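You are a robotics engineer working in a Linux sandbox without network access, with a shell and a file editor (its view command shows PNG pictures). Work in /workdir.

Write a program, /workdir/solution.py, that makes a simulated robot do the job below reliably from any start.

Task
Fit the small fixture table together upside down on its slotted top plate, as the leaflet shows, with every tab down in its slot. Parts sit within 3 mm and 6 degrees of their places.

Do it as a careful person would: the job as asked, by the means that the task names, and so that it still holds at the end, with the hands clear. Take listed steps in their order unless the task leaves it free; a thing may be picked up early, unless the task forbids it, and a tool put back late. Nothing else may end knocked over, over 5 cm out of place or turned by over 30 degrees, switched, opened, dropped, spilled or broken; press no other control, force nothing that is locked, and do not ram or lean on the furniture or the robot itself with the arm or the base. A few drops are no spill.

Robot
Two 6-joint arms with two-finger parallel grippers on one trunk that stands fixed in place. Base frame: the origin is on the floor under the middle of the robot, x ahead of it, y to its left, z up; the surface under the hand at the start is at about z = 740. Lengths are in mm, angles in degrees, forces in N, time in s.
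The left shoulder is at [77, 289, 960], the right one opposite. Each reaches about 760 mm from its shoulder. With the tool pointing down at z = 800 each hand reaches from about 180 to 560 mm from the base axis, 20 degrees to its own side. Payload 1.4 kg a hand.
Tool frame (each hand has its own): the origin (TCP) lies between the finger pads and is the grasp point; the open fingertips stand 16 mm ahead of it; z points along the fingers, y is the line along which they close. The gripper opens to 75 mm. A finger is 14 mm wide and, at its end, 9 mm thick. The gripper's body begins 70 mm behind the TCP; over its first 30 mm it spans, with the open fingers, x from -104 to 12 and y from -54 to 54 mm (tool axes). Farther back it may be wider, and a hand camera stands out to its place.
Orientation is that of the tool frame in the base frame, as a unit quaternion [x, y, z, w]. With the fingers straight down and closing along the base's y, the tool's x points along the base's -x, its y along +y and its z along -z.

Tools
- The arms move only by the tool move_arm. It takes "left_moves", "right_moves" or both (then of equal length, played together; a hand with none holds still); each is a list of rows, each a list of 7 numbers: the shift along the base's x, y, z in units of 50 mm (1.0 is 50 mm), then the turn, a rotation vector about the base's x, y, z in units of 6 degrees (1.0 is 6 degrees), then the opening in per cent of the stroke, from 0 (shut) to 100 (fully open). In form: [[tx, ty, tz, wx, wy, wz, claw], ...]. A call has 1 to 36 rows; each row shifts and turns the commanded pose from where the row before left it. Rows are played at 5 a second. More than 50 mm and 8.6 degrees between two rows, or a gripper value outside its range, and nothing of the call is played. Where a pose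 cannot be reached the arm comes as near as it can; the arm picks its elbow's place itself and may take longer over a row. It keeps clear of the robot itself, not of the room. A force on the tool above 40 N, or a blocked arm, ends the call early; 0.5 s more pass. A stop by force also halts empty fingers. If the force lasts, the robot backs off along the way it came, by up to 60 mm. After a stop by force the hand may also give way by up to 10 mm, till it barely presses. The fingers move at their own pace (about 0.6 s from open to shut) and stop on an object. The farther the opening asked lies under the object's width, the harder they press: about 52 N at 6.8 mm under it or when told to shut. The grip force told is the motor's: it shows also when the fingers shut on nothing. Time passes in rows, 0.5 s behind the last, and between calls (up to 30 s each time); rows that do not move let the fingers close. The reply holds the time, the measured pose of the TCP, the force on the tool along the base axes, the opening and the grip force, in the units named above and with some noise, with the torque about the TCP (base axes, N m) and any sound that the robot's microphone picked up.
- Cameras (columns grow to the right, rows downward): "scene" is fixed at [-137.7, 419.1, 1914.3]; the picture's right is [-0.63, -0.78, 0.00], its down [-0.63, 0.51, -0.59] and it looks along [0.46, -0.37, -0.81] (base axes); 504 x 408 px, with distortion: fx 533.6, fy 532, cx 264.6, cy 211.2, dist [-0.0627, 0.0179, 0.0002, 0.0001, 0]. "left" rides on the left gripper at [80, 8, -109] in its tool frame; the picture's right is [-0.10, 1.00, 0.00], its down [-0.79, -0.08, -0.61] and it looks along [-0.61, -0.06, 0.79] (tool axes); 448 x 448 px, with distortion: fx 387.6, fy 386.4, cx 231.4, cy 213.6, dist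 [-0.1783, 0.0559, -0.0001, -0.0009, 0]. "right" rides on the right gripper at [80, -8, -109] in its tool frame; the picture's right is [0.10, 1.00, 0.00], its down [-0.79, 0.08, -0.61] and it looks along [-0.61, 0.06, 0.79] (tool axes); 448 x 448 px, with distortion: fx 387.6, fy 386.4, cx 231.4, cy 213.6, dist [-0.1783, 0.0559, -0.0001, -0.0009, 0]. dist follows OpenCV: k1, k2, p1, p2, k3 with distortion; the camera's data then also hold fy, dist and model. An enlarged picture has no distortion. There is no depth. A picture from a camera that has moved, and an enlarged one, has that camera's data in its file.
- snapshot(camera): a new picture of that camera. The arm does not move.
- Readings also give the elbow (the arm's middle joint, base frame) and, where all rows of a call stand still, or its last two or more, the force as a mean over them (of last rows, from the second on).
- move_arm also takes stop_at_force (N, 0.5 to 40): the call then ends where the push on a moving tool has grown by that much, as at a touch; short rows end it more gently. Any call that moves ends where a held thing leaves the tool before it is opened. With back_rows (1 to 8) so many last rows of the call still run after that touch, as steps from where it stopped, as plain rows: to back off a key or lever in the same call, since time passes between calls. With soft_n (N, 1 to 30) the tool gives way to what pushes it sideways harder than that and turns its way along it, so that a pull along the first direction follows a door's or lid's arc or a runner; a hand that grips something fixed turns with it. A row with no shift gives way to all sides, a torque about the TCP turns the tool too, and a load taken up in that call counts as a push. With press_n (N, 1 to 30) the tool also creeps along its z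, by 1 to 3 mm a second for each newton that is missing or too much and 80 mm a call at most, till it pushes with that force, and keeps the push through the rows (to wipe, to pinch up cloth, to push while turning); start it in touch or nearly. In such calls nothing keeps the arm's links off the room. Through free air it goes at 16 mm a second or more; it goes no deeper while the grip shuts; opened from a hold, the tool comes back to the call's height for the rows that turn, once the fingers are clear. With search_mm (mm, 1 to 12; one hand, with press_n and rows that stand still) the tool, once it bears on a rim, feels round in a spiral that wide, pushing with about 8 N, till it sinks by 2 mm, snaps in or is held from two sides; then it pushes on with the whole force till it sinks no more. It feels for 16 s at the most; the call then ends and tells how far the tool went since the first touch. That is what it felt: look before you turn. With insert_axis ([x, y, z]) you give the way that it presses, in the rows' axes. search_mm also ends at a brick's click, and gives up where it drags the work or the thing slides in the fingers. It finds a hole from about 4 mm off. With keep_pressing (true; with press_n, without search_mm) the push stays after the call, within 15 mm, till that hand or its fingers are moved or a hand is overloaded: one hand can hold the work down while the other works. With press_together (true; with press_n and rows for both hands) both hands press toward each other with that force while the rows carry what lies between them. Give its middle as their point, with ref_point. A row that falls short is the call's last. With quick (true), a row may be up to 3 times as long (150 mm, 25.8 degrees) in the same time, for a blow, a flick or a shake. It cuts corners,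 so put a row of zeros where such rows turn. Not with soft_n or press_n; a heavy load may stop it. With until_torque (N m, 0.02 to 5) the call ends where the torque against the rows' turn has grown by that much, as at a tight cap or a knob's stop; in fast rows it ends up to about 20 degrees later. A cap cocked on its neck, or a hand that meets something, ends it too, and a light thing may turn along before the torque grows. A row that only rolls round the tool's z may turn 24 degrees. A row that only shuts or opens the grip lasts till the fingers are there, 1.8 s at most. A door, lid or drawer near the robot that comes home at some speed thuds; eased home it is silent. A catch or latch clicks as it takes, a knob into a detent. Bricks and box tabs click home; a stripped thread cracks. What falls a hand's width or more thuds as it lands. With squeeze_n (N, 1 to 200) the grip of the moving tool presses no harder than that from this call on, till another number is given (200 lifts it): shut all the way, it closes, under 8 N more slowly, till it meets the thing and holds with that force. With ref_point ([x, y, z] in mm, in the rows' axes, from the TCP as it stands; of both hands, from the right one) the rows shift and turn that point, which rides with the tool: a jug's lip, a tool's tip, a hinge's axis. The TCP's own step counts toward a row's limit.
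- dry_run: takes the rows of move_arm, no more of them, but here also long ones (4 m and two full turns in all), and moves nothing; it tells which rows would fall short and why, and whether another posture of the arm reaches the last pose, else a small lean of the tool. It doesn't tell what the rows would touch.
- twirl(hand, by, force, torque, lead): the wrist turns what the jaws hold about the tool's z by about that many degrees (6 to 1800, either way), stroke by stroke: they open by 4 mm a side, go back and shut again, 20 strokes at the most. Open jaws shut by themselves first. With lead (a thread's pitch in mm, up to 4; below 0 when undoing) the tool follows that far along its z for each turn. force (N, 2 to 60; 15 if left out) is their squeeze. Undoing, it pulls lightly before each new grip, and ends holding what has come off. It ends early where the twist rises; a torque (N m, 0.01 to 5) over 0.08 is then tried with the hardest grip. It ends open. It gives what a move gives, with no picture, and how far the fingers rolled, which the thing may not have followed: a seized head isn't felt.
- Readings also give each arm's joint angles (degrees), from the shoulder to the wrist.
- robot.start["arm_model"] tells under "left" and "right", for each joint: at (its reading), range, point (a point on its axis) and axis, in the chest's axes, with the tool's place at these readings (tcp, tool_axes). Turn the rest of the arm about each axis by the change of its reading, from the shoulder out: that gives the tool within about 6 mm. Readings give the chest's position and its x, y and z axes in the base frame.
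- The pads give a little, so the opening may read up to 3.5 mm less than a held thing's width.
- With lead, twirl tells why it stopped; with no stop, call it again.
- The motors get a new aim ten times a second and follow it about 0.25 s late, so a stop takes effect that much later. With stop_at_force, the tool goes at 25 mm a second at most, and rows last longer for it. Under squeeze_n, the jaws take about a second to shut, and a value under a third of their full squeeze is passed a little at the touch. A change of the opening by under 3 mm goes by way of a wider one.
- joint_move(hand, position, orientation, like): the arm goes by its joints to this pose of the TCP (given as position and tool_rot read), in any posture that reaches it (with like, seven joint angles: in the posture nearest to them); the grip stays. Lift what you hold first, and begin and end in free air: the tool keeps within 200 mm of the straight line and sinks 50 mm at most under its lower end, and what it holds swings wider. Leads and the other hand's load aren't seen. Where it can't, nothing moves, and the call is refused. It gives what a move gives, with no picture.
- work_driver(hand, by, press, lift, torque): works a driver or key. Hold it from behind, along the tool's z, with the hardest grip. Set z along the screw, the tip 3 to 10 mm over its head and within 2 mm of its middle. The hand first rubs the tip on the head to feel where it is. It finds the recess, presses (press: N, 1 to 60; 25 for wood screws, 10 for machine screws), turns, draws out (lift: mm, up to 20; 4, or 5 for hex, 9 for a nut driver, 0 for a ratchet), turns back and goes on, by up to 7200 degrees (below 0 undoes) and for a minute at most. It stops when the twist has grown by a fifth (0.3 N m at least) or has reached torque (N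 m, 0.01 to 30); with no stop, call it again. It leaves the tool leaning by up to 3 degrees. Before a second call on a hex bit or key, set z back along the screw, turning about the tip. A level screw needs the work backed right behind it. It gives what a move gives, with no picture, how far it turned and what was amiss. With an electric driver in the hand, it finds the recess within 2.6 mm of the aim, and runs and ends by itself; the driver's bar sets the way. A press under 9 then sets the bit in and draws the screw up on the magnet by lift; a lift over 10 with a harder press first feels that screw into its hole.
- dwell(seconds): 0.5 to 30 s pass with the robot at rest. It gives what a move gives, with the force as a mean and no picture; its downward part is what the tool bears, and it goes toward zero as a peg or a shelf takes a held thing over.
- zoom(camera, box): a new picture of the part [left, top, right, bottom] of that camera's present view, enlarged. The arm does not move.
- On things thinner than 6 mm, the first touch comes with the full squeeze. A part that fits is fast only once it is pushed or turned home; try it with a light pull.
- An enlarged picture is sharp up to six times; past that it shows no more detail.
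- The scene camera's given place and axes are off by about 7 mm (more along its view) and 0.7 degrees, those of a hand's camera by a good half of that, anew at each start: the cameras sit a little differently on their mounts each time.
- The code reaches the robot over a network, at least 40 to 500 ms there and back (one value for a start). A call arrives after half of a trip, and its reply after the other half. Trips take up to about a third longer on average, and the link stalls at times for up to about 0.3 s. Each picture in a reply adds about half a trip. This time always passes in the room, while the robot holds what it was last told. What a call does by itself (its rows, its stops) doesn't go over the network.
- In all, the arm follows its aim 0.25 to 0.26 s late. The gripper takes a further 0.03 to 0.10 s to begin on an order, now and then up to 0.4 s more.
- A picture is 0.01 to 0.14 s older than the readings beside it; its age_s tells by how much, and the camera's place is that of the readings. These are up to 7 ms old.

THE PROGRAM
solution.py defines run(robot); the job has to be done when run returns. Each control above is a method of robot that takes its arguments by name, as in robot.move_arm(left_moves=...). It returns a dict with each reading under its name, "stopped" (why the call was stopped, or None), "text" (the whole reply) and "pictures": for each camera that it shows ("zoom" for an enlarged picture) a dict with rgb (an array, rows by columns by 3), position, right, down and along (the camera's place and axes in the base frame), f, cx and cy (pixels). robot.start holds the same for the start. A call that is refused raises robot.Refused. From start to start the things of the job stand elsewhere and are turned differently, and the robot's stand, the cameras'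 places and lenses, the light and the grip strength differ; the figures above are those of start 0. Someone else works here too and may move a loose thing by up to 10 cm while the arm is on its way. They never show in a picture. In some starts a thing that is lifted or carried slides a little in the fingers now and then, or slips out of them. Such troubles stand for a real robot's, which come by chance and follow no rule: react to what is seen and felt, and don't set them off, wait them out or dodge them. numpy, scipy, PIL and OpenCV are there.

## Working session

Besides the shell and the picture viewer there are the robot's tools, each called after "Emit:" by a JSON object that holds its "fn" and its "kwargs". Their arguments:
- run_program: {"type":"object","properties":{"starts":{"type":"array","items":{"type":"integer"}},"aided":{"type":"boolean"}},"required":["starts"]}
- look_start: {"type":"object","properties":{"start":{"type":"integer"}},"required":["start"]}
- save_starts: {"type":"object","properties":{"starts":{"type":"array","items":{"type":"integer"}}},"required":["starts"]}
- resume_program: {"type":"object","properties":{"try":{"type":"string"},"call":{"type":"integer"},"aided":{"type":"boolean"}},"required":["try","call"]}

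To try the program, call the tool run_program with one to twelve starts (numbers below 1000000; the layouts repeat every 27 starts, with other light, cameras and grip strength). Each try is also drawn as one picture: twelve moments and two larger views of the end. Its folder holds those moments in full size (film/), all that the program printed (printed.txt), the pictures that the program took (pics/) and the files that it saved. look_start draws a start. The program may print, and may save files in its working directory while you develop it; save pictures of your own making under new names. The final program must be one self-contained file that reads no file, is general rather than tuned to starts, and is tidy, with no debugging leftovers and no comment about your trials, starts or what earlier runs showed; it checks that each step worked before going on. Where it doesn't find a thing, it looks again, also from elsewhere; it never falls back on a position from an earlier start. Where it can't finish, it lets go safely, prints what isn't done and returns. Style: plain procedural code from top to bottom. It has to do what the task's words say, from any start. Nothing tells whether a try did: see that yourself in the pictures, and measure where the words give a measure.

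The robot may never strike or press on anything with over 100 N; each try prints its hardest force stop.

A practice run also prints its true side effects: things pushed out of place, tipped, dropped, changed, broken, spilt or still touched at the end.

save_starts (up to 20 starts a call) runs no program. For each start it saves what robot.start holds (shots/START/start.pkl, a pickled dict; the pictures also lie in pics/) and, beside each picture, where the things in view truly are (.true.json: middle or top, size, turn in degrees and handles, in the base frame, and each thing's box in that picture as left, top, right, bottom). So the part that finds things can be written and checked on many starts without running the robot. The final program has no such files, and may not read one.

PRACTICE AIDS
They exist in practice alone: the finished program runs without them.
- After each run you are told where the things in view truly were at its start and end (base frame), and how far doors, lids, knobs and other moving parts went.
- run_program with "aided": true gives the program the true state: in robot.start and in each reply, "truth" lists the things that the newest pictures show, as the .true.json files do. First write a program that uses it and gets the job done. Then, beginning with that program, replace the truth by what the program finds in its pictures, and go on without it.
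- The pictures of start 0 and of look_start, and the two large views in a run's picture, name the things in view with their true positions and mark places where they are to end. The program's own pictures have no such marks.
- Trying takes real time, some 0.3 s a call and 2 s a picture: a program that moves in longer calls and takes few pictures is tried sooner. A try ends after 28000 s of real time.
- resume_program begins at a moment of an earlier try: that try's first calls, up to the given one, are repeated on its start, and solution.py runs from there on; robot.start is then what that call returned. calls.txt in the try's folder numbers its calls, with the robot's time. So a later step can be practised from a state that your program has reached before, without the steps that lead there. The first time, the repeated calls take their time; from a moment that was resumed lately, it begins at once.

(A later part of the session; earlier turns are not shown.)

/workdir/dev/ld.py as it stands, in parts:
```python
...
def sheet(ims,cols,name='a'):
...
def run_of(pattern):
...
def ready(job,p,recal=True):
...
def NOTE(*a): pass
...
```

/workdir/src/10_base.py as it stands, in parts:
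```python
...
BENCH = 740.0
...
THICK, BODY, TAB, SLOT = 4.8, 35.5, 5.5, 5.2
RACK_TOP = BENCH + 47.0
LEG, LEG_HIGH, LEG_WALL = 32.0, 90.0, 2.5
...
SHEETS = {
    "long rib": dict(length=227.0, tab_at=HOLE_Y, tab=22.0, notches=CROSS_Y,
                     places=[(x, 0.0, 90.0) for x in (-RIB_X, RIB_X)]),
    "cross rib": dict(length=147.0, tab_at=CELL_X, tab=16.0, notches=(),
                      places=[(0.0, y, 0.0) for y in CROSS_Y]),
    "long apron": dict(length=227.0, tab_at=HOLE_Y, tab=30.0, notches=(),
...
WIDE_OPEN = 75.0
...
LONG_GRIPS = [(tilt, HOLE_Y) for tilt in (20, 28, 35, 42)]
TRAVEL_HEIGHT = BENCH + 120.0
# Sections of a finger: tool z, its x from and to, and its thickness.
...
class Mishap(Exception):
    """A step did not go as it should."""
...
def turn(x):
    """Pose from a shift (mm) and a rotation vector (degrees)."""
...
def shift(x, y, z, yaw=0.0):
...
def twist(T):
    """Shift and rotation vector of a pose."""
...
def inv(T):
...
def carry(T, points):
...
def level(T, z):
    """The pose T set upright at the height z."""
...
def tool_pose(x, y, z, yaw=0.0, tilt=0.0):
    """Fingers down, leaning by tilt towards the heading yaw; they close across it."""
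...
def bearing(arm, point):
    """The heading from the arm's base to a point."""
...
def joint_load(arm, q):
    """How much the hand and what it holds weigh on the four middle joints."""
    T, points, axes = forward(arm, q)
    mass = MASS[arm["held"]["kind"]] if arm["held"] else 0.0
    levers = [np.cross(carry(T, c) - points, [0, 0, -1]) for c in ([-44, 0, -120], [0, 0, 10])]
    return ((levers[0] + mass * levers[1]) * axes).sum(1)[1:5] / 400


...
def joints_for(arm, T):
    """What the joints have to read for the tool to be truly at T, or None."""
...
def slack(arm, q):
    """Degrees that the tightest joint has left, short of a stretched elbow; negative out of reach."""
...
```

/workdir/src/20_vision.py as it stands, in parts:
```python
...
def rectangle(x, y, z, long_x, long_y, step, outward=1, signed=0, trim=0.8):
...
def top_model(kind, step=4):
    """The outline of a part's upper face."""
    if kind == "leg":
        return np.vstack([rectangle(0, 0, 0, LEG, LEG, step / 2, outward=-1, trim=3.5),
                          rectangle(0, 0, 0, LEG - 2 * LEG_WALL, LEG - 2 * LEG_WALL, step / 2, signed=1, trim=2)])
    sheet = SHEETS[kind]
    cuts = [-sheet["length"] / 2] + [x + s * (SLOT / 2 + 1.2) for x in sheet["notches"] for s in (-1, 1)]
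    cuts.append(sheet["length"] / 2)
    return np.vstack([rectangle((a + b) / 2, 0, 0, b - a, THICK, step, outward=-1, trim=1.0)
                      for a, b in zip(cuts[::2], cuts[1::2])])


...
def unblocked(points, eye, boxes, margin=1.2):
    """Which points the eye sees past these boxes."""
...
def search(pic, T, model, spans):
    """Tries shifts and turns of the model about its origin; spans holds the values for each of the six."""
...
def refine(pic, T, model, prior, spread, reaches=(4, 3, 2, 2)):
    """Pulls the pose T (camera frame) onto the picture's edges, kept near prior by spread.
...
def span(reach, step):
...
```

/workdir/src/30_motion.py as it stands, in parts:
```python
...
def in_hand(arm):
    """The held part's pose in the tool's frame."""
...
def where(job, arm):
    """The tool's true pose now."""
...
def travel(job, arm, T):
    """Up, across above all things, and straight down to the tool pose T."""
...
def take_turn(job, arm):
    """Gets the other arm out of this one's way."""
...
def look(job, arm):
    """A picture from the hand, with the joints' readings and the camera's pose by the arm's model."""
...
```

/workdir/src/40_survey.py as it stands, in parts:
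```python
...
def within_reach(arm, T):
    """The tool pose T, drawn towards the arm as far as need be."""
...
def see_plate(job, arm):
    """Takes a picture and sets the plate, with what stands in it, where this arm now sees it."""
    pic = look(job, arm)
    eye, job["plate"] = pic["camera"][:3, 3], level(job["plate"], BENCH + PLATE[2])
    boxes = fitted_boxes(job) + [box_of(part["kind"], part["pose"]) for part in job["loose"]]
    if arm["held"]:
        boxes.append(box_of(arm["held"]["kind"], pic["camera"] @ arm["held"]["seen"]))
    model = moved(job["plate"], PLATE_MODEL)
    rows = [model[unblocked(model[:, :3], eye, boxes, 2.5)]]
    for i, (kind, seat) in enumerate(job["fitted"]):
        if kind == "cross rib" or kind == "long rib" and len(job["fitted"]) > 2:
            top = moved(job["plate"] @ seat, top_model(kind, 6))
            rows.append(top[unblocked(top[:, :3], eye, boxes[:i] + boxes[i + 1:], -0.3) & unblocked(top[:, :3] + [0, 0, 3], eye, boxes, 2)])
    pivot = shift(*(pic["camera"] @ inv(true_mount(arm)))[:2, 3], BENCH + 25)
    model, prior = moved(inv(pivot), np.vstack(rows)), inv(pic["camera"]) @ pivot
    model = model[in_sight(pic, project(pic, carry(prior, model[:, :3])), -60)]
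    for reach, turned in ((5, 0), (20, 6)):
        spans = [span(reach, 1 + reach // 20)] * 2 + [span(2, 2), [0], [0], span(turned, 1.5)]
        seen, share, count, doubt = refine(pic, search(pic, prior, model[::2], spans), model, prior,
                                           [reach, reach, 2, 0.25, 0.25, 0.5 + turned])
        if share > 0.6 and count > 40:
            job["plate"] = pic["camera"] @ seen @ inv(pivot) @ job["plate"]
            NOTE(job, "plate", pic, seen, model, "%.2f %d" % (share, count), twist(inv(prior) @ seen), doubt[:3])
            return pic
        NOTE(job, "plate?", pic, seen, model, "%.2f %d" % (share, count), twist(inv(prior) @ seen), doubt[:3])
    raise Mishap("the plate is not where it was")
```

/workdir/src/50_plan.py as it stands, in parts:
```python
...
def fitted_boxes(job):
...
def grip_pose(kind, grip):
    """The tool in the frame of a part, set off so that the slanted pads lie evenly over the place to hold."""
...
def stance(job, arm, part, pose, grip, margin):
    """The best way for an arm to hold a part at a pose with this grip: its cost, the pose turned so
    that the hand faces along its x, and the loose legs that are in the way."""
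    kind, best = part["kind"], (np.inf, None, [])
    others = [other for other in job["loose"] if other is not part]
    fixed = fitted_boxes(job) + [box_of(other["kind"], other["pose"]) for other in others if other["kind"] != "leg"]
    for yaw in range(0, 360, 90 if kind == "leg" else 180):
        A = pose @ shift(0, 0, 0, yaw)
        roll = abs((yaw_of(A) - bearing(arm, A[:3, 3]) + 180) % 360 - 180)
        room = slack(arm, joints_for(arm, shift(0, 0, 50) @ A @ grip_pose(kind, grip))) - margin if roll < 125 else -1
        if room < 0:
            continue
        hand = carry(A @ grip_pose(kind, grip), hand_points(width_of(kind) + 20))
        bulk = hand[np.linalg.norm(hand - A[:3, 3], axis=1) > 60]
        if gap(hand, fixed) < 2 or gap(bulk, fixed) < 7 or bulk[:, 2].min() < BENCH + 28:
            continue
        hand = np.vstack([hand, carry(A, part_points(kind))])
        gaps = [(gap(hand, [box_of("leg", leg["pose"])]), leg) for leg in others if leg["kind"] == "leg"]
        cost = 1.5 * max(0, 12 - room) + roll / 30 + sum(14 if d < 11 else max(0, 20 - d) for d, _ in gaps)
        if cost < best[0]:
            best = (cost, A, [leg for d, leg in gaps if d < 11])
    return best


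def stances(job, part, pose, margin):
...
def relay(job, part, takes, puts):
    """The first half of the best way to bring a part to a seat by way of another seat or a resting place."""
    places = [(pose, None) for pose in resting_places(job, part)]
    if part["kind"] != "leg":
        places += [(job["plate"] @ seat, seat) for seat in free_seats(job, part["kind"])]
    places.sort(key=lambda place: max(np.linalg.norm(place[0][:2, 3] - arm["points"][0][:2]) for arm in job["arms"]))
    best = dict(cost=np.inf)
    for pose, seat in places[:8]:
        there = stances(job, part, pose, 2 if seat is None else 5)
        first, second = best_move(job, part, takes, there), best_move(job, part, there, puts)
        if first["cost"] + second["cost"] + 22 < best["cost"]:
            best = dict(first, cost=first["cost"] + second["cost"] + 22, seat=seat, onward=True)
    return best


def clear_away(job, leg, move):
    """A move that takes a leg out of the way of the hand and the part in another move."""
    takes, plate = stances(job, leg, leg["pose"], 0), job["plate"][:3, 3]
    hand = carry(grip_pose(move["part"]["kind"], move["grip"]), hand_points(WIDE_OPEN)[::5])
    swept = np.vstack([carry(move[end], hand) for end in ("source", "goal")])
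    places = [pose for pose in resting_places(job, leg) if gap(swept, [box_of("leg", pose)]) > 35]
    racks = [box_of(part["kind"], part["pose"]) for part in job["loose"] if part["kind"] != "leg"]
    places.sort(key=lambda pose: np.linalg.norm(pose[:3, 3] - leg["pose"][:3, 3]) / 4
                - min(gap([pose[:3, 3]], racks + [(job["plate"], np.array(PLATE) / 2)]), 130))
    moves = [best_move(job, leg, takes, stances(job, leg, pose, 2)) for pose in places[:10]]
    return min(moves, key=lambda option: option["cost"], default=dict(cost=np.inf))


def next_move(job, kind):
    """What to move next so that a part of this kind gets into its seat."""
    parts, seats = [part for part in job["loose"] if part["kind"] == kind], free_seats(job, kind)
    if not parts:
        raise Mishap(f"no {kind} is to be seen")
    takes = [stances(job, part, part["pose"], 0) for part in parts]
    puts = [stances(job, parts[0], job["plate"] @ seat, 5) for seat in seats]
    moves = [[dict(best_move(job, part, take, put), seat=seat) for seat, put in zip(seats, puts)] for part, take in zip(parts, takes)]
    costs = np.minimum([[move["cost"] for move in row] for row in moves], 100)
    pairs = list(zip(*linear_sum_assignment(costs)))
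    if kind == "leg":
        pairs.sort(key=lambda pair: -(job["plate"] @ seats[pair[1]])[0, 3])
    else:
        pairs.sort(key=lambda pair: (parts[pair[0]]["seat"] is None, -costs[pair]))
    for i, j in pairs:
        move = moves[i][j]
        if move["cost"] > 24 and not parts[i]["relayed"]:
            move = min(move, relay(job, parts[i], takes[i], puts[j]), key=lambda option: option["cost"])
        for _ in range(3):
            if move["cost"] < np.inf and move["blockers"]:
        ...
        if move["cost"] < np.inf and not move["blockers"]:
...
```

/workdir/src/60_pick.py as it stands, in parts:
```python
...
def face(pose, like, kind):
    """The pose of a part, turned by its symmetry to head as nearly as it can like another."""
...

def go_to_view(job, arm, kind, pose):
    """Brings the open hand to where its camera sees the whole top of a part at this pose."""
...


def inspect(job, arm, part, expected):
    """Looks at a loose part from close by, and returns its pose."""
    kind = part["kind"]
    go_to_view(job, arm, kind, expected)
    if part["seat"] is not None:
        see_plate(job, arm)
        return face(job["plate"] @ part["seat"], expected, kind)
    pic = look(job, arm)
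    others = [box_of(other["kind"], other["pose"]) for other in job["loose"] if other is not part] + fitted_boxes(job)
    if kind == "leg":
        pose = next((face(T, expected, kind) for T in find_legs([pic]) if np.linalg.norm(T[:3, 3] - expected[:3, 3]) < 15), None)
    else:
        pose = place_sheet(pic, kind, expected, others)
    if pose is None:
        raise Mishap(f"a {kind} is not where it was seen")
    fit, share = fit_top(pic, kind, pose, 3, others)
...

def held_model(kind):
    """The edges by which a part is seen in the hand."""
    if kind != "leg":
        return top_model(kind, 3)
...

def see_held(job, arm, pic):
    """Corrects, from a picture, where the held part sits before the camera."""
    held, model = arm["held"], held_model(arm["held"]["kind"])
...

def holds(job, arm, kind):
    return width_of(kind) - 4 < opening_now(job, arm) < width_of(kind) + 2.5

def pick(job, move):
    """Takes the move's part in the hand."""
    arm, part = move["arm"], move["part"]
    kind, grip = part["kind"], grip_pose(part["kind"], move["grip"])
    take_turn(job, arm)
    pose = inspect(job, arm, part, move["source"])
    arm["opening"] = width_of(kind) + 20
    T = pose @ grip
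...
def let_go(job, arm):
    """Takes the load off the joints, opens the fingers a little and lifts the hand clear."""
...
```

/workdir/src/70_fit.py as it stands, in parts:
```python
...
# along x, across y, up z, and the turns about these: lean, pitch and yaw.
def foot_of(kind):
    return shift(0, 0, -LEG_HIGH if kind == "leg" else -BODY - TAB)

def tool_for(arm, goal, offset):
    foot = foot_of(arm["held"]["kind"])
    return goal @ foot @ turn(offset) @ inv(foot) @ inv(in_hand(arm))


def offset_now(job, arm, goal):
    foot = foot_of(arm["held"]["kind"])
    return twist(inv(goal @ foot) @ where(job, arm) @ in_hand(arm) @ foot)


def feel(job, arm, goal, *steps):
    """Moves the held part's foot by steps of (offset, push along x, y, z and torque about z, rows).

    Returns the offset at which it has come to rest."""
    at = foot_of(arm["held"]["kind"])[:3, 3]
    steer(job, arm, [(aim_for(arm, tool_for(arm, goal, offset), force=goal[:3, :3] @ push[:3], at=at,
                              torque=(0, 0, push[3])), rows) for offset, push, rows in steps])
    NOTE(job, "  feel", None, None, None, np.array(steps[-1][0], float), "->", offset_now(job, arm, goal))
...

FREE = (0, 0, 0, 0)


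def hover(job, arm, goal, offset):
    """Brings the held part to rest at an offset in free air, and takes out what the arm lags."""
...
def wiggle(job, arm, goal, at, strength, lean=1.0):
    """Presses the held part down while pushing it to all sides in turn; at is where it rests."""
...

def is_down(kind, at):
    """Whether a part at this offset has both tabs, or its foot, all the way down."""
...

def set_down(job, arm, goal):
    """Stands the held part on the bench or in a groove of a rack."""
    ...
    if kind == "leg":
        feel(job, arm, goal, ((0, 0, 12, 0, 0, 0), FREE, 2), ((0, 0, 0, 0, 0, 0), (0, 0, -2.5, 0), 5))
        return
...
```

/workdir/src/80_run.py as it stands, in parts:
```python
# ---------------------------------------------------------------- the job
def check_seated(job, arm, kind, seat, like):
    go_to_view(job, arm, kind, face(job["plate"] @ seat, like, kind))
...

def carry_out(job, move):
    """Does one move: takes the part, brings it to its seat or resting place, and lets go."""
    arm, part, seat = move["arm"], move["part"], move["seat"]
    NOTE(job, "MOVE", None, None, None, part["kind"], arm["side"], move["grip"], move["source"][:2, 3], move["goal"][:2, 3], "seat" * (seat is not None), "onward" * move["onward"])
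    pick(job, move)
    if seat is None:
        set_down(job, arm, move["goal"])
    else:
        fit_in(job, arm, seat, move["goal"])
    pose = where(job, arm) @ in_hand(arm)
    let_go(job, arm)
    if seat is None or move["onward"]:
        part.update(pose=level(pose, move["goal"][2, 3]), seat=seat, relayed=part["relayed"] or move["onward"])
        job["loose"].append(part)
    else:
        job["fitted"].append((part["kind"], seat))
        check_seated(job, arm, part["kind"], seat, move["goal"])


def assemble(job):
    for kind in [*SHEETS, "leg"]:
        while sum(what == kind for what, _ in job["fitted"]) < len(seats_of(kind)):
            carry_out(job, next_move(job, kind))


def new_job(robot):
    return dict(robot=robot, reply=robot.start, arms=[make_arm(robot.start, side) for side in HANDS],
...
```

```bash
cd /workdir && python - <<'E'
s=open('src/10_base.py').read()
s=s.replace("RACK_TOP = BENCH + 47.0","RACK_TOP = BENCH + 47.5").replace("(levers[0] + mass * levers[1])","(levers[0] + 0.25 * mass * levers[1])")
s=s.replace("TRAVEL_HEIGHT = BENCH + 120.0","TRAVEL_HEIGHT = BENCH + 125.0")
open('src/10_base.py','w').write(s)
s=open('src/20_vision.py').read()
s=s.replace("(SLOT / 2 + 1.2)","(SLOT / 2 + 1.0)")
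s=s.replace('''    return np.vstack([rectangle((a + b) / 2, 0, 0, b - a, THICK, step, outward=-1, trim=1.0)''','''    return np.vstack([rectangle((a + b) / 2, 0, 0, b - a, 4.6 if sheet["notches"] else 5.1, step, outward=-1, trim=1.0)''')
open('src/20_vision.py','w').write(s)
E
cat > /tmp/v.py <<'E'
exec(open('/workdir/dev/ld.py').read())
import re
for run in ('026_start16','026_start2'):
    d=f'/workdir/runs/{run}'; job,L=run_of(run); lines=open(d+'/log.txt').read().split('\n'); last=None
    for i,l in enumerate(lines):
        if ' plate #' in l and L[int(re.search(r'#(\d+)',l).group(1))]['held'] and 'held' in lines[i-1]:
            n=int(re.search(r'#(\d+)',l).group(1)); h=L[n]['held']; out=[]
            for m in (n-1,n):
                arm,p=ready(job,L[m]); p['hidden']=np.arange(448)[:,None]+np.zeros(448)>345
                model=held_model(h['kind'])
                s,share,c,db=refine(p,h['seen'],model,h['seen'],[1.5,1,5,.1,1,.4],(3,2,2,2))
                out.append('%.2f %s'%(share,np.round(twist(inv(h['seen'])@s)[[0,1,2,4]],1)))
            print(run[4:],n,h['kind'],*out,np.round(db[[0,2,4]],1))
E
python /tmp/v.py
```

```text
start16 30 long rib 0.64 [-0.1 -0.   0.3  0.9] 0.77 [ 2.1 -0.4 -1.5 -0.8] [0.3 0.3 0.2]
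start16 34 long rib 0.68 [ 0.2 -0.   0.2  0.4] 0.74 [ 2.1 -0.4 -1.6 -0.8] [0.3 0.3 0.2]
start16 38 cross rib 0.72 [ 2.3  0.2 -1.9 -1.4] 0.80 [ 2.4  0.3 -3.  -0.6] [0.5 0.8 0.4]
start16 42 cross rib 0.76 [ 2.4  0.3 -3.  -1.3] 0.75 [ 2.5  0.6 -4.7  0. ] [0.5 0.8 0.4]
start16 46 cross rib 0.78 [ 2.3  0.3 -2.3 -1. ] 0.81 [ 2.2  0.3 -2.2 -0.9] [0.5 0.6 0.3]
start16 50 cross rib 0.76 [ 2.9  0.4 -2.6 -1.2] 0.84 [ 2.3  0.2 -2.  -0.9] [0.5 0.6 0.3]
start16 56 long apron 0.74 [ 0.  -0.5 -1.7 -0.3] 0.69 [ 0.  -0.4 -1.1 -0.4] [1.5 0.5 0.4]
start16 60 long apron 0.67 [-0.  -0.7 -4.   0.3] 0.77 [-0.  -0.6 -3.6  0.2] [1.5 0.8 0.7]
start16 70 short apron 0.80 [-0.1  0.5 -1.8  0.5] 0.81 [ 0.3 -0.1 -0.1 -0.8] [1.5 0.3 0.3]
start16 74 short apron 0.75 [ 1.3  0.2 -2.8 -2. ] 0.78 [ 1.   0.1 -2.2 -1.4] [1.4 0.8 0.5]
start16 78 leg 0.64 [-0.  0.  0. -0.] 0.72 [-0.5  0.   0.3 -0.1] [0.2 0.1 0.1]
start16 82 leg 0.74 [ 0.1 -0.   0.   0. ] 0.75 [-0.   0.1 -0.1  0.1] [0.2 0.1 0.1]
start16 86 leg 0.77 [-0. -0.  0. -0.] 0.72 [ 0.2  0.  -0.2  0.2] [0.3 0.1 0.1]
start16 90 leg 0.81 [-0.  0.  0. -0.] 0.71 [-0.2 -0.1  0.1 -0. ] [0.2 0.1 0.1]
start2 30 long rib 0.70 [0.2 0.1 0.9 0.2] 0.79 [ 1.1 -0.1 -0.2 -0.3] [0.4 0.3 0.3]
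start2 34 long rib 0.73 [0.3 0.1 0.8 0.3] 0.80 [ 1.  -0.1 -0.6 -0.4] [0.4 0.3 0.2]
start2 38 cross rib 0.76 [ 1.6  0.2 -2.8 -1.9] 0.85 [ 1.8  0.3 -3.  -1.9] [1.4 0.8 0.6]
start2 42 cross rib 0.86 [ 3.3  0.2 -1.5 -0.9] 0.82 [ 3.2  0.2 -1.5 -0.9] [0.6 0.5 0.3]
start2 46 cross rib 0.89 [ 2.5  0.2 -2.1 -1.4] 0.91 [ 2.7  0.2 -2.3 -1.6] [0.5 0.8 0.5]
start2 50 cross rib 0.82 [ 3.1  0.3 -2.7 -1.3] 0.81 [ 2.8  0.3 -2.2 -1.3] [0.6 0.7 0.4]
start2 54 long apron 0.74 [ 0.5 -0.1 -1.5 -0.9] 0.81 [ 0.5 -0.1 -1.1 -0.6] [1.5 0.6 0.4]
start2 58 long apron 0.75 [ 0.2 -0.4 -2.9 -0.3] 0.84 [ 0.2 -0.5 -3.4  0.2] [1.5 0.8 0.6]
start2 63 short apron 0.82 [-0.1  0.2 -0.7 -0.2] 0.81 [-0.1  0.1 -0.4 -0.1] [1.5 0.2 0.2]
```

```bash
cd /workdir && python - <<'E'
s=open('src/60_pick.py').read()
a=s.index("def go_to_view"); b=s.index("def inspect")
s=s[:a]+'''def go_to_view(job, arm, kind, pose, headings=(0,)):
    """Brings the open hand to where its camera sees the whole top of a part at this pose."""
    back, up = (35, 75) if kind == "leg" else (SHEETS[kind]["length"] / 2 - 12, 95)
    arm["opening"], pose = WIDE_OPEN, level(pose, pose[2, 3])
    for farther, tilt in ((0, 10), (30, 16), (65, 22), (100, 28)):
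        views = [pose @ shift(0, 0, 0, heading) @ tool_pose(-back - farther, 0, up, 0, tilt) for heading in headings]
        T = max(views, key=lambda view: slack(arm, joints_for(arm, view)))
        if slack(arm, joints_for(arm, T)) > 4:
            return travel(job, arm, T)
    T = within_reach(arm, pose @ tool_pose(-back, 0, up, 0, 18))
    if T is None:
        raise Mishap(f"the {arm['side']} arm can't get a view of a {kind}")
    return travel(job, arm, T)


def find_in_seat(job, pic, kind, seat):
    """Where a picture shows a part that is in its seat or stands higher in it, or None."""
    T, model = job["plate"] @ seat, top_model(kind)
    model = model[unblocked(carry(T @ shift(0, 0, 2), model[:, :3]), pic["camera"][:3, 3], fitted_boxes(job))]
    spread = [0.6, 0.6, 6, 0.3, 0.3, 0.3] if kind == "leg" else [0.3, 0.3, 6, 0.2, 4, 0.1]
    for heights, pitches in (([0], [0]), (span(6, 1) + 6, span(4, 1)), (span(12, 1) + 24, span(2, 1))):
        prior = inv(pic["camera"]) @ T @ shift(0, 0, np.mean(heights))
        prior = search(pic, prior, model, [[0], [0], heights - np.mean(heights), [0], [0] if kind == "leg" else pitches, [0]])
        seen, share, count, _ = refine(pic, prior, model, prior, spread, (2, 2, 2))
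        NOTE(job, "seat", pic, seen, model, "%.2f %d" % (share, count), twist(inv(T) @ pic["camera"] @ seen))
        if share > 0.6 and count > 15:
            return pic["camera"] @ seen
    return None


'''+s[b:]
s=s.replace('''    go_to_view(job, arm, kind, expected)
    if part["seat"] is not None:
        see_plate(job, arm)
        return face(job["plate"] @ part["seat"], expected, kind)
    pic = look(job, arm)
''','''    if part["seat"] is not None:
        go_to_view(job, arm, kind, expected, (-25, 25))
        pose = find_in_seat(job, see_plate(job, arm), kind, part["seat"])
        if pose is None:
            job["loose"] = [other for other in job["loose"] if other is not part]
            raise Mishap(f"a {kind} is not in its seat")
        part["pose"] = face(pose, expected, kind)
        return part["pose"]
    go_to_view(job, arm, kind, expected)
    pic = look(job, arm)
''')
a=s.index("def see_held"); b=s.index("def holds")
s=s[:a]+'''def see_held(job, arm, pic, may_have_slid=True):
    """Corrects, from a picture, where the held part sits before the camera."""
    held, model = arm["held"], held_model(arm["held"]["kind"])
    pic = dict(pic, hidden=np.arange(448)[:, None] + np.zeros(448) > 345)
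    if held["kind"] == "leg":
        spans, spread = [span(3, 0.5), span(1, 0.5), span(10, 0.5), [0], [0], [0]], [2, 1, 5, 0.2, 1, 0.3]
    else:
        spans, spread = [[0], span(2.5, 0.25), [0], [0], [0], span(1, 0.5)], [0.1, 1, 0.1, 0.1, 0.1, 0.4]
    seen, share, count, _ = refine(pic, search(pic, held["seen"], model, spans), model, held["seen"], spread, (3, 2, 2))
    NOTE(job, "held", pic, seen, model, "%.2f %d" % (share, count), twist(inv(held["seen"]) @ seen))
    if held["kind"] != "leg":
        fits = [refine(pic, held["seen"] @ shift(0, 0, z), model, held["seen"], [0.2, 0.5, 8, 0.1, 0.3, 0.2], (3, 2, 2)) for z in (0, -3, -6, -9, -12, 3)]
        best = max(fits, key=lambda fit: fit[2])
        NOTE(job, "   slid", None, None, None, "%.2f %d" % best[1:3], twist(inv(held["seen"]) @ best[0]))
        if may_have_slid and best[2] > count + 8 and abs(twist(inv(held["seen"]) @ best[0])[2]) > 2.5:
            seen, share = best[:2]
            NOTE(job, "SLID", pic, seen, model)
    if share > 0.4:
        held["seen"] = seen


'''+s[b:]
s=s.replace('''def pick(job, move):
    """Takes the move's part in the hand."""
    arm, part = move["arm"], move["part"]
    kind, grip = part["kind"], grip_pose(part["kind"], move["grip"])
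    take_turn(job, arm)
    pose = inspect(job, arm, part, move["source"])
''','''def pick(job, arm, part, pose, grip):
    """Takes a part in the hand that has just been seen at this pose."""
    kind, grip = part["kind"], grip_pose(part["kind"], grip)
''')
s=s.replace("    see_held(job, arm, pic)\n    job","    see_held(job, arm, pic, False)\n    job")
open('src/60_pick.py','w').write(s)

s=open('src/40_survey.py').read()
s=s.replace('''        if kind == "cross rib" or kind == "long rib" and len(job["fitted"]) > 2:''','''        if kind != "leg":''')
s=s.replace("if share > 0.6 and count > 40:","if share > 0.6 and count > 30:")
open('src/40_survey.py','w').write(s)

s=open('src/50_plan.py').read()
s=s.replace('''        room = slack(arm, joints_for(arm, shift(0, 0, 50) @ A @ grip_pose(kind, grip))) - margin if roll < 125 else -1
''','''        beyond = shift(*carry(shift(0, 0, 0, bearing(arm, A[:3, 3])), [margin, 0, 50]))
        room = slack(arm, joints_for(arm, beyond @ A @ grip_pose(kind, grip))) if roll < 125 else -1
''')
s=s.replace('2 if seat is None else 5)','3 if seat is None else 10)').replace('stances(job, leg, pose, 2)','stances(job, leg, pose, 3)').replace('job["plate"] @ seat, 5)','job["plate"] @ seat, 3 if kind == "cross rib" else 10)')
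s=s.replace('''    that the hand faces along its x, and the loose legs that are in the way."""''','''    that the hand faces along its x, and the loose legs that are in the way. margin is reach to spare."""''')
open('src/50_plan.py','w').write(s)

s=open('src/70_fit.py').read()
s=s.replace('''def tool_for(arm, goal, offset):
    foot = foot_of(arm["held"]["kind"])
    return goal @ foot @ turn(offset) @ inv(foot) @ inv(in_hand(arm))


def offset_now(job, arm, goal):
    foot = foot_of(arm["held"]["kind"])
    return twist(inv(goal @ foot) @ where(job, arm) @ in_hand(arm) @ foot)
''','''def tool_for(arm, goal, offset):
    """The tool's pose for this offset of the held part, with less of its turns where the reach ends."""
    foot = foot_of(arm["held"]["kind"])
    for share in (1, 0.7, 0.4, 0):
        T = goal @ foot @ turn(np.repeat([1, share], 3) * offset) @ inv(foot) @ inv(in_hand(arm))
        if slack(arm, joints_for(arm, T)) > -2:
            break
    return T


def offset_of(kind, pose, goal):
    return twist(inv(goal @ foot_of(kind)) @ pose @ foot_of(kind))


def offset_now(job, arm, goal):
    return offset_of(arm["held"]["kind"], where(job, arm) @ in_hand(arm), goal)
''')
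a=s.index("def is_down"); b=s.index("def set_down")
s=s[:a]+'''def height_of(kind, at):
    """How far the higher tab, or the foot, of a part at this offset is from being all the way down."""
    return at[2] + (0 if kind == "leg" else SHEETS[kind]["tab_at"]) * abs(np.sin(np.radians(at[4])))


def slide_into_slots(job, arm, goal, attempt):
    """Lands a sheet askew beside its slots and drags it till first the low tab drops in and then the other."""
    kind = arm["held"]["kind"]
    sheet, end = SHEETS[kind], (1, -1, -1, 1)[attempt % 4]
    pitch, turning = end * (2.2 if kind.startswith("long") else 3.5), 0.1 + sheet["tab_at"] / 260
    if kind == "long rib":
        way = np.sign(goal[:2, 1] @ (goal[:2, 3] - arm["points"][0][:2])) * (-1) ** attempt
        start = np.array([-3.5 * end, -3.5 * way, 16, -3.5 * way, pitch, 0])
        hover(job, arm, goal, start + [0, 0, 3, 0, 0, 0])
        at = feel(job, arm, goal, (start, FREE, 1), (start - [0, 0, 9, 0, 0, 0], (0, 0, -3, 0), 5))
    else:
        way = np.sign(goal[:2, 1] @ (goal[:2, 3] - job["plate"][:2, 3]))
        start = np.array([-3.5 * end, 0, 16, -3.5 * way, pitch, 0])
        hover(job, arm, goal, start + [0, 6 * way, 6, 0, 0, 0])
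        at = feel(job, arm, goal, (start + [0, 0, 4, 0, 0, 0], (0, -1.2 * way, 0, 0), 4),
                  (start - [0, 0, 9, 0, 0, 0], (0, -1.2 * way, -3, 0), 5))
    too_high = at[2] - TAB + 0.3 - (sheet["tab_at"] + sheet["tab"] / 2) * abs(np.sin(np.radians(at[4])))
    if too_high > 16:
        return
    goal, lean = goal @ shift(0, 0, max(too_high, -3)), -3.5 * way
    x, y = np.clip(start[:2] - at[:2], -3, 3) * [1, kind == "long rib"]
    feel(job, arm, goal, ((x - 3.5 * end, y + 4 * way, 5, lean, pitch, 0), (0, 0.5 * way, -3, 0), 7),
         ((x + 2.5 * end, y + 3 * way, 3, 0.7 * lean, pitch, 0), (1.4 * end, 0.5 * way, -4, 0), 6))
    swing = 0.6 * lean if kind == "long rib" else 0
    at = feel(job, arm, goal, ((0, 0, 2, -swing / 2, 0.7 * pitch, 0), (0, 0, -4, 0), 3),
              ((0, 0, 1, -swing, -0.5 * end, 0), (0, 0, -4, 0), 3),
              ((0, 0, 1, -swing, -0.5 * end, 0), (0, -1.5 * way, -4, turning * end * way), 6))
    if height_of(kind, at) > 2:
        feel(job, arm, goal, ((0, 0, 1, 0.6 * lean, 0, 0), (0, 1.5 * way, -4, -turning * end * way), 8))
    at = feel(job, arm, goal, (HOME, (0, 0, -5, 0), 4))
    for strength in (2.0, 2.6):
        if 2 < height_of(kind, at) < 8:
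            at = wiggle(job, arm, goal, at, strength, 2)


def sink(job, arm, goal, at):
    """Works a part that has found its way in as far down as it goes."""
    strength = 1.5
    for _ in range(9):
        if height_of(arm["held"]["kind"], at) < 1.5 or strength > 3.6:
            break
        before, at = at, wiggle(job, arm, goal, at, strength)
        strength += 0.5 * (at[2] > before[2] - 3)
    feel(job, arm, goal, (HOME, (0, 0, -5, 0), 3))


def drop_into_notches(job, arm, goal, attempt):
    """Lowers a cross rib into the notches of the long ribs and on into its slots."""
    hover(job, arm, goal, (0, 0, BODY + 9, 0, 0, 0))
    at = feel(job, arm, goal, ((0, 0, BODY + 6, 0, 0, 0), FREE, 1), ((0, 0, BODY - 6, 0, 0, 0), (0, 0, -2.5, 0), 6))
    sink(job, arm, goal, at)


def drop_into_cell(job, arm, goal, attempt):
    """Dips one corner of a leg into its cell, pushes it into a corner of the cell and stands it up."""
    x, y = np.sign(carry(inv(goal), job["plate"][:3, 3])[:2]) * (-1 if attempt % 3 < 2 else 1)
    start = np.array([-3.5 * x, -3.5 * y, BODY + 10, -4 * y, 4 * x, 0])
    hover(job, arm, goal, start + [0, 0, 2, 0, 0, 0])
    feel(job, arm, goal, (start, FREE, 1), (start - [0, 0, 11, 0, 0, 0], (0, 0, -2.5, 0), 5))
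    corner = np.array([2 * x, 2 * y, BODY - 3, -4 * y, 4 * x, 0])
    feel(job, arm, goal, (corner, (1.2 * x, 1.2 * y, -3, 0), 7))
    sink(job, arm, goal, feel(job, arm, goal, (corner * [0.5, 0.5, 0.8, 0, 0, 0], (x, y, -3, 0), 5)))


def see_seat(job, arm, seat, like):
    """Looks at the plate and the held part. Returns the seat's pose, and the part's offset from it."""
    pic, held = see_plate(job, arm), arm["held"]
    see_held(job, arm, pic)
    goal = face(job["plate"] @ seat, like, held["kind"])
    NOTE(job, "  SEEN", None, None, None, offset_of(held["kind"], pic["camera"] @ held["seen"], goal))
    return goal, offset_of(held["kind"], pic["camera"] @ held["seen"], goal)


def fit_in(job, arm, seat, goal):
    """Brings the held part into a seat of the plate; goal is that seat as the hand is to face it."""
    kind = arm["held"]["kind"]
    method = {"leg": drop_into_cell, "cross rib": drop_into_notches}.get(kind, slide_into_slots)
    outside = 6 * np.sign(goal[:2, 1] @ (goal[:2, 3] - job["plate"][:2, 3])) * kind.endswith("apron")
    above = (0, outside, BODY + 20, 0, 0, 0)
    travel(job, arm, tool_for(arm, goal, above))
    for attempt in range(6):
        goal, _ = see_seat(job, arm, seat, goal)
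        if method is slide_into_slots:
            feel(job, arm, goal, (above, FREE, 1))
        method(job, arm, goal, attempt)
        goal, at = see_seat(job, arm, seat, goal)
        if height_of(kind, at) < (2.8 if method is slide_into_slots else 10) and np.abs(at[:2]).max() < 4:
            return
        at[3:] = 0
        feel(job, arm, goal, (at, FREE, 2), (at + [0, 0, 12, 0, 0, 0], FREE, 3), (above, FREE, 5), (above, FREE, 1))
    raise Mishap(f"a {kind} does not go into its seat")


'''+s[b:]
s=s.replace('FREE = (0, 0, 0, 0)\n\n\n','').replace('''def foot_of(kind):''','''HOME, FREE = (0, 0, 0, 0, 0, 0), (0, 0, 0, 0)


def foot_of(kind):''')
s=s.replace("((0, 0, 0, 0, 0, 0), (0, 0, -2.5, 0), 5))","(HOME, (0, 0, -2.5, 0), 5))")
open('src/70_fit.py','w').write(s)

s=open('src/80_run.py').read()
a=s.index("def check_seated"); b=s.index("def assemble")
s=s[:a]+'''def carry_out(job, move):
    """Does one move: takes the part, brings it to its seat or resting place, lets go and checks it."""
    arm, part, seat, goal = move["arm"], move["part"], move["seat"], move["goal"]
    NOTE(job, "MOVE", None, None, None, part["kind"], arm["side"], move["grip"], move["source"][:2, 3], move["goal"][:2, 3], "seat" * (seat is not None), "onward" * move["onward"])
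    take_turn(job, arm)
    pose, kind = inspect(job, arm, part, move["source"]), part["kind"]
    for _ in range(3):
        pick(job, arm, part, pose, move["grip"])
        if seat is None:
            set_down(job, arm, goal)
        else:
            fit_in(job, arm, seat, goal)
        part.update(pose=level(where(job, arm) @ in_hand(arm), goal[2, 3]), seat=seat, relayed=part["relayed"] or move["onward"])
        job["loose"].append(part)
        let_go(job, arm)
        if seat is None or move["onward"]:
            return
        pose = inspect(job, arm, part, face(job["plate"] @ seat, goal, kind))
        if height_of(kind, offset_of(kind, pose, face(job["plate"] @ seat, goal, kind))) < 2.5:
            job["loose"] = [other for other in job["loose"] if other is not part]
            job["fitted"].append((kind, seat))
            return
    raise Mishap(f"a {kind} does not stay down in its seat")


'''+s[b:]
open('src/80_run.py','w').write(s)
E
sh dev/mk.sh;  (timeout 570 python dev/plan_test.py 0 9 22 26 2 2>&1 | cut -c1-420 > /tmp/p1.txt &  timeout 570 python dev/plan_test.py 7 18 23 14 5 2>&1 | cut -c1-420 > /tmp/p2.txt; wait); cat /tmp/p1.txt /tmp/p2.txt
```

```text
0 (489.0, 10.0) L35(6) L20(2) | R35(6) R12(3) R12(3) R20(1) | L42o(30) L20(1) | R48(28) R12(3) | L28(3) R20(1) R35(6) R28(3) | leaf 99 42s
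9 (489.0, 60.0) L28(4) L20(2) | *cR28(27)>489,33 L20(1) *lR20(1)>329,-395 R35(6) R12(3) R20(1) | L35o(20) L20(2) | *sR12(43)>489,-56 *lR20(1)>379,-195 L28(4) R20(1) | R28(4) L35(6) R42(17) R20(2) | leaf 99 69s
22 (489.0, 110.0) L20(2) L20(2) | R48(28) L42(17) R35(6) R20(5) | L35(11) L20(2) | *sR20(32)>489,-6 L12(5) R20(5) | R42(17) L28(2) R20(2) L20(1) | leaf 99 42s
26 (489.0, 110.0) L20(2) L20(2) | *lR20(1)>329,-295 R48(28) *lL20(1)>329,230 *cR28(30)>489,31 L12(3) R35(6) R20(1) | L35(10) L20(2) | *sR20(38)>489,-6 L12(4) R20(7) | L20(0) R35(5) L20(1) R20(1) | leaf 99 83s
2 (389.0, 60.0) L20(2) L20(1) | R12(4) R12(4) R28(4) R20(2) | L20(2) L20(2) | R42(18) R12(3) | R20(1) L20(1) L20(1) R20(1) | leaf 99 43s
7 (489.0, 10.0) L35(6) L20(2) | R35(6) R20(5) R12(3) R12(3) | L42o(30) L20(1) | *lR20(0)>329,-345 R48(28) R12(3) | R20(1) *lR20(31)>329,55 L20(2) R35(6) R20(1) | leaf 99 67s
18 (489.0, 10.0) L20(6) L35(6) | *lL20(1)>329,205 R35(6) R20(1) R20(1) R20(1) | L42o(30) L20(1) | R48(28) R12(3) | L20(1) R20(2) R20(1) R35(6) | leaf 99 58s
23 (489.0, 10.0) L35(6) L20(2) | R35(13) R12(3) R12(3) R20(1) | L42o(30) L20(1) | R48(28) R12(3) | R20(2) L28(3) L20(2) R20(1) | leaf 99 43s
14 (439.0, -40.0) L28(4) L20(2) | R12(3) R12(3) R20(1) R20(1) | L35(10) L20(1) | R20(2) R20(1) | L20(1) R20(1) R20(2) R48(28) | leaf 99 46s
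5 (389.0, 110.0) L20(2) L20(1) | R28(4) R20(2) R20(2) L20(2) | L20(2) L20(2) | *sR20(25)>444,-75 L20(1) R20(1) | R20(2) L20(1) L20(1) R20(2) | leaf 99 50s
```

Emit:
{"fn": "run_program", "kwargs": {"starts": [20,3,0,9,22,5]}}

```text
start 20: the program ran to its end; ended at 974 s after 413 calls; force stops 0; side effects: none; picture: runs/027_start20/film.png
truly, at the start (base frame, mm): long rib middle [454.0, 307.0, 767.0], turned 0.0 degrees; long rib middle [454.0, 261.0, 767.0], turned 0.0 degrees; cross rib middle [494.0, -125.0, 767.0], turned 0.0 degrees; cross rib middle [494.0, -165.0, 767.0], turned 0.0 degrees; cross rib middle [494.0, -205.0, 767.0], turned 0.0 degrees; cross rib middle [494.0, -245.0, 767.0], turned 0.0 degrees; long apron middle [454.0, 399.0, 767.0], turned 0.0 degrees; long apron middle [454.0, 353.0, 767.0], turned 0.0 degrees; short apron middle [494.0, -285.0, 767.0], turned 0.0 degrees; short apron middle [494.0, -325.0, 767.0], turned 0.0 degrees; square leg middle [348.0, -172.0, 785.0], turned 145.0 degrees; square leg middle [341.0, -262.0, 785.0], turned -42.0 degrees; square leg middle [311.0, -26.0, 785.0], turned 113.0 degrees; square leg middle [273.0, -322.0, 785.0], turned -93.0 degrees; slotted top plate middle [439.0, 60.0, 743.0], turned -90.0 degrees; drive roll middle [359.0, -575.0, 746.0], turned -90.0 degrees
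truly, at the end (base frame, mm): long rib middle [478.0, 60.0, 761.0], turned -90.0 degrees; long rib middle [400.0, 60.0, 761.0], turned -90.0 degrees; cross rib middle [439.0, 86.0, 761.0], turned 0.0 degrees; cross rib middle [439.0, -19.0, 761.0], turned 0.0 degrees; cross rib middle [439.0, 34.0, 761.0], turned 0.0 degrees; cross rib middle [439.0, 139.0, 761.0], turned 0.0 degrees; long apron middle [363.0, 60.0, 761.0], turned -90.0 degrees; long apron middle [515.0, 60.0, 761.0], turned -90.0 degrees; short apron middle [439.0, -56.0, 761.0], turned 0.0 degrees; short apron middle [439.0, 176.0, 761.0], turned 0.0 degrees; square leg middle [382.0, 157.0, 791.0], turned -180.0 degrees; square leg middle [381.0, -38.0, 791.0], turned -90.0 degrees; square leg middle [497.0, 157.0, 791.0], turned -180.0 degrees; square leg middle [496.0, -38.0, 791.0], turned 180.0 degrees; slotted top plate middle [439.0, 60.0, 743.0], turned -90.0 degrees; drive roll middle [359.0, -575.0, 746.0], turned -90.0 degrees

start 3: the program ran to its end; ended at 153 s after 67 calls; force stops 0; side effects: none; picture: runs/027_start3/film.png
truly, at the start (base frame, mm): long rib middle [454.0, 357.0, 767.0], turned 0.0 degrees; long rib middle [454.0, 311.0, 767.0], turned 0.0 degrees; cross rib middle [494.0, -75.0, 767.0], turned 0.0 degrees; cross rib middle [494.0, -115.0, 767.0], turned 0.0 degrees; cross rib middle [494.0, -155.0, 767.0], turned 0.0 degrees; cross rib middle [494.0, -195.0, 767.0], turned 0.0 degrees; long apron middle [454.0, 449.0, 767.0], turned 0.0 degrees; long apron middle [454.0, 403.0, 767.0], turned 0.0 degrees; short apron middle [494.0, -235.0, 767.0], turned 0.0 degrees; short apron middle [494.0, -275.0, 767.0], turned 0.0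 degrees; square leg middle [369.0, -117.0, 785.0], turned 4.0 degrees; square leg middle [307.0, 100.0, 785.0], turned -69.0 degrees; square leg middle [289.0, 41.0, 785.0], turned -138.0 degrees; square leg middle [368.0, -62.0, 785.0], turned 28.0 degrees; drive roll middle [359.0, -525.0, 746.0], turned -90.0 degrees; slotted top plate middle [439.0, 110.0, 743.0], turned -90.0 degrees
truly, at the end (base frame, mm): long rib middle [450.0, 357.0, 767.0], turned 0.0 degrees; long rib middle [454.0, 311.0, 767.0], turned 0.0 degrees; cross rib middle [494.0, -75.0, 767.0], turned 0.0 degrees; cross rib middle [494.0, -115.0, 767.0], turned 0.0 degrees; cross rib middle [494.0, -155.0, 767.0], turned 0.0 degrees; cross rib middle [494.0, -195.0, 767.0], turned 0.0 degrees; long apron middle [454.0, 449.0, 767.0], turned 0.0 degrees; long apron middle [454.0, 403.0, 767.0], turned 0.0 degrees; short apron middle [494.0, -235.0, 767.0], turned 0.0 degrees; short apron middle [494.0, -275.0, 767.0], turned 0.0 degrees; square leg middle [369.0, -117.0, 785.0], turned 4.0 degrees; square leg middle [307.0, 100.0, 785.0], turned -69.0 degrees; square leg middle [289.0, 41.0, 785.0], turned -138.0 degrees; square leg middle [368.0, -62.0, 785.0], turned 28.0 degrees; drive roll middle [359.0, -525.0, 746.0], turned -90.0 degrees; drive roll middle [359.0, -605.0, 746.0], turned -90.0 degrees
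MISHAP the left arm was stopped: stopped in row 10 (left hand): the held thing left the tool; the commanded pose is now the measured one 152.7

start 0: the program ran to its end; ended at 213 s after 88 calls; force stops 0; side effects: none; picture: runs/027_start0/film.png
truly, at the start (base frame, mm): long rib middle [504.0, 257.0, 767.0], turned 0.0 degrees; long rib middle [504.0, 211.0, 767.0], turned 0.0 degrees; cross rib middle [544.0, -175.0, 767.0], turned 0.0 degrees; cross rib middle [544.0, -215.0, 767.0], turned 0.0 degrees; cross rib middle [544.0, -255.0, 767.0], turned 0.0 degrees; cross rib middle [544.0, -295.0, 767.0], turned 0.0 degrees; long apron middle [504.0, 349.0, 767.0], turned 0.0 degrees; long apron middle [504.0, 303.0, 767.0], turned 0.0 degrees; short apron middle [544.0, -335.0, 767.0], turned 0.0 degrees; short apron middle [544.0, -375.0, 767.0], turned 0.0 degrees; square leg middle [456.0, -459.0, 785.0], turned -9.0 degrees; square leg middle [593.0, -492.0, 785.0], turned 80.0 degrees; square leg middle [372.0, -153.0, 785.0], turned 42.0 degrees; square leg middle [423.0, -282.0, 785.0], turned -150.0 degrees; drive roll middle [409.0, -625.0, 746.0], turned -90.0 degrees; drive roll middle [409.0, -705.0, 746.0], turned -90.0 degrees
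truly, at the end (base frame, mm): long rib middle [498.0, 257.0, 767.0], turned 0.0 degrees; long rib middle [528.0, 10.0, 761.0], turned -90.0 degrees; cross rib middle [544.0, -175.0, 767.0], turned 0.0 degrees; cross rib middle [544.0, -215.0, 767.0], turned 0.0 degrees; cross rib middle [544.0, -255.0, 767.0], turned 0.0 degrees; cross rib middle [544.0, -295.0, 767.0], turned 0.0 degrees; long apron middle [504.0, 349.0, 767.0], turned 0.0 degrees; long apron middle [504.0, 303.0, 767.0], turned 0.0 degrees; short apron middle [544.0, -335.0, 767.0], turned 0.0 degrees; short apron middle [544.0, -375.0, 767.0], turned 0.0 degrees; square leg middle [456.0, -459.0, 785.0], turned -9.0 degrees; square leg middle [593.0, -492.0, 785.0], turned 80.0 degrees; square leg middle [372.0, -153.0, 785.0], turned 42.0 degrees; square leg middle [423.0, -282.0, 785.0], turned -150.0 degrees; slotted top plate middle [489.0, 10.0, 743.0], turned -90.0 degrees; drive roll middle [409.0, -625.0, 746.0], turned -90.0 degrees
MISHAP the left arm was stopped: stopped in row 10 (left hand): the held thing left the tool; the commanded pose is now the measured one 213.2

start 9: the program ran to its end; ended at 214 s after 88 calls; force stops 0; side effects: none; picture: runs/027_start9/film.png
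truly, at the start (base frame, mm): long rib middle [504.0, 307.0, 767.0], turned 0.0 degrees; long rib middle [504.0, 261.0, 767.0], turned 0.0 degrees; cross rib middle [544.0, -125.0, 767.0], turned 0.0 degrees; cross rib middle [544.0, -165.0, 767.0], turned 0.0 degrees; cross rib middle [544.0, -205.0, 767.0], turned 0.0 degrees; cross rib middle [544.0, -245.0, 767.0], turned 0.0 degrees; long apron middle [504.0, 399.0, 767.0], turned 0.0 degrees; long apron middle [504.0, 353.0, 767.0], turned 0.0 degrees; short apron middle [544.0, -285.0, 767.0], turned 0.0 degrees; short apron middle [544.0, -325.0, 767.0], turned 0.0 degrees; square leg middle [423.0, -155.0, 785.0], turned 143.0 degrees; square leg middle [335.0, -299.0, 785.0], turned -117.0 degrees; square leg middle [369.0, -42.0, 785.0], turned 95.0 degrees; square leg middle [413.0, -364.0, 785.0], turned -135.0 degrees; drive roll middle [409.0, -575.0, 746.0], turned -90.0 degrees; drive roll middle [409.0, -655.0, 746.0], turned -90.0 degrees
truly, at the end (base frame, mm): long rib middle [498.0, 307.0, 767.0], turned 0.0 degrees; long rib middle [528.0, 60.0, 761.0], turned -90.0 degrees; cross rib middle [544.0, -125.0, 767.0], turned 0.0 degrees; cross rib middle [544.0, -165.0, 767.0], turned 0.0 degrees; cross rib middle [544.0, -205.0, 767.0], turned 0.0 degrees; cross rib middle [544.0, -245.0, 767.0], turned 0.0 degrees; long apron middle [504.0, 399.0, 767.0], turned 0.0 degrees; long apron middle [504.0, 353.0, 767.0], turned 0.0 degrees; short apron middle [544.0, -285.0, 767.0], turned 0.0 degrees; short apron middle [544.0, -325.0, 767.0], turned 0.0 degrees; square leg middle [423.0, -155.0, 785.0], turned 143.0 degrees; square leg middle [335.0, -299.0, 785.0], turned -117.0 degrees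; square leg middle [369.0, -42.0, 785.0], turned 95.0 degrees; square leg middle [413.0, -364.0, 785.0], turned -135.0 degrees; slotted top plate middle [489.0, 60.0, 743.0], turned -90.0 degrees; drive roll middle [409.0, -575.0, 746.0], turned -90.0 degrees
MISHAP the left arm was stopped: stopped in row 9 (left hand): the held thing left the tool; the commanded pose is now the measured one 213.9

start 22: the program ran to its end; ended at 868 s after 370 calls; force stops 0; side effects: ft leg0 is still touched; picture: runs/027_start22/film.png
truly, at the start (base frame, mm): long rib middle [504.0, 357.0, 767.0], turned 0.0 degrees; long rib middle [504.0, 311.0, 767.0], turned 0.0 degrees; cross rib middle [544.0, -75.0, 767.0], turned 0.0 degrees; cross rib middle [544.0, -115.0, 767.0], turned 0.0 degrees; cross rib middle [544.0, -155.0, 767.0], turned 0.0 degrees; cross rib middle [544.0, -195.0, 767.0], turned 0.0 degrees; long apron middle [504.0, 449.0, 767.0], turned 0.0 degrees; long apron middle [504.0, 403.0, 767.0], turned 0.0 degrees; short apron middle [544.0, -235.0, 767.0], turned 0.0 degrees; short apron middle [544.0, -275.0, 767.0], turned 0.0 degrees; square leg middle [614.0, -13.0, 785.0], turned -76.0 degrees; square leg middle [354.0, -194.0, 785.0], turned 26.0 degrees; square leg middle [439.0, -332.0, 785.0], turned 141.0 degrees; square leg middle [321.0, 17.0, 785.0], turned -70.0 degrees; drive roll middle [409.0, -525.0, 746.0], turned -90.0 degrees; slotted top plate middle [489.0, 110.0, 743.0], turned -90.0 degrees
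truly, at the end (base frame, mm): long rib middle [529.0, 110.0, 761.0], turned -91.0 degrees; long rib middle [452.0, 111.0, 761.0], turned -91.0 degrees; cross rib middle [492.0, 189.0, 761.0], turned -1.0 degrees; cross rib middle [491.0, 136.0, 761.0], turned -1.0 degrees; cross rib middle [490.0, 84.0, 761.0], turned -1.0 degrees; cross rib middle [489.0, 31.0, 761.0], turned -1.0 degrees; long apron middle [415.0, 111.0, 761.0], turned -91.0 degrees; long apron middle [567.0, 109.0, 761.0], turned -91.0 degrees; short apron middle [492.0, 226.0, 761.0], turned -1.0 degrees; short apron middle [489.0, -6.0, 761.0], turned -1.0 degrees; square leg middle [547.0, 13.0, 848.0], turned -90.0 degrees; square leg middle [354.0, -194.0, 785.0], turned 26.0 degrees; square leg middle [550.0, 206.0, 791.0], turned -1.0 degrees; slotted top plate middle [490.0, 110.0, 743.0], turned -91.0 degrees; leaflet middle [809.0, 43.0, 873.0], turned -105.0 degrees
MISHAP the plate is not where it was 867.6

start 5: the program ran to its end; ended at 886 s after 417 calls; force stops 0; side effects: none; picture: runs/027_start5/film.png
truly, at the start (base frame, mm): long rib middle [404.0, 357.0, 767.0], turned 0.0 degrees; long rib middle [404.0, 311.0, 767.0], turned 0.0 degrees; cross rib middle [444.0, -75.0, 767.0], turned 0.0 degrees; cross rib middle [444.0, -115.0, 767.0], turned 0.0 degrees; cross rib middle [444.0, -155.0, 767.0], turned 0.0 degrees; cross rib middle [444.0, -195.0, 767.0], turned 0.0 degrees; long apron middle [404.0, 449.0, 767.0], turned 0.0 degrees; long apron middle [404.0, 403.0, 767.0], turned 0.0 degrees; short apron middle [444.0, -235.0, 767.0], turned 0.0 degrees; short apron middle [444.0, -275.0, 767.0], turned 0.0 degrees; square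 leg middle [245.0, -306.0, 785.0], turned 52.0 degrees; square leg middle [552.0, 99.0, 785.0], turned -91.0 degrees; square leg middle [360.0, -425.0, 785.0], turned 119.0 degrees; square leg middle [239.0, -73.0, 785.0], turned 59.0 degrees; drive roll middle [309.0, -525.0, 746.0], turned -90.0 degrees; pressure arm middle [396.0, -550.0, 754.0], turned -86.0 degrees
truly, at the end (base frame, mm): long rib middle [351.0, 110.0, 761.0], turned -90.0 degrees; long rib middle [428.0, 110.0, 761.0], turned -90.0 degrees; cross rib middle [389.0, 189.0, 761.0], turned 0.0 degrees; cross rib middle [389.0, 84.0, 761.0], turned 0.0 degrees; cross rib middle [389.0, 136.0, 761.0], turned 0.0 degrees; cross rib middle [389.0, 32.0, 761.0], turned 0.0 degrees; long apron middle [465.0, 110.0, 761.0], turned -90.0 degrees; long apron middle [313.0, 110.0, 761.0], turned -90.0 degrees; short apron middle [389.0, 226.0, 761.0], turned 0.0 degrees; short apron middle [389.0, -6.0, 761.0], turned 0.0 degrees; square leg middle [446.0, 12.0, 791.0], turned 90.0 degrees; square leg middle [447.0, 207.0, 791.0], turned -90.0 degrees; square leg middle [331.0, 12.0, 791.0], turned -90.0 degrees; square leg middle [331.0, 207.0, 791.0], turned 90.0 degrees; slotted top plate middle [389.0, 110.0, 743.0], turned -90.0 degrees; leaflet middle [724.0, 17.0, 873.0], turned -99.0 degrees
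```

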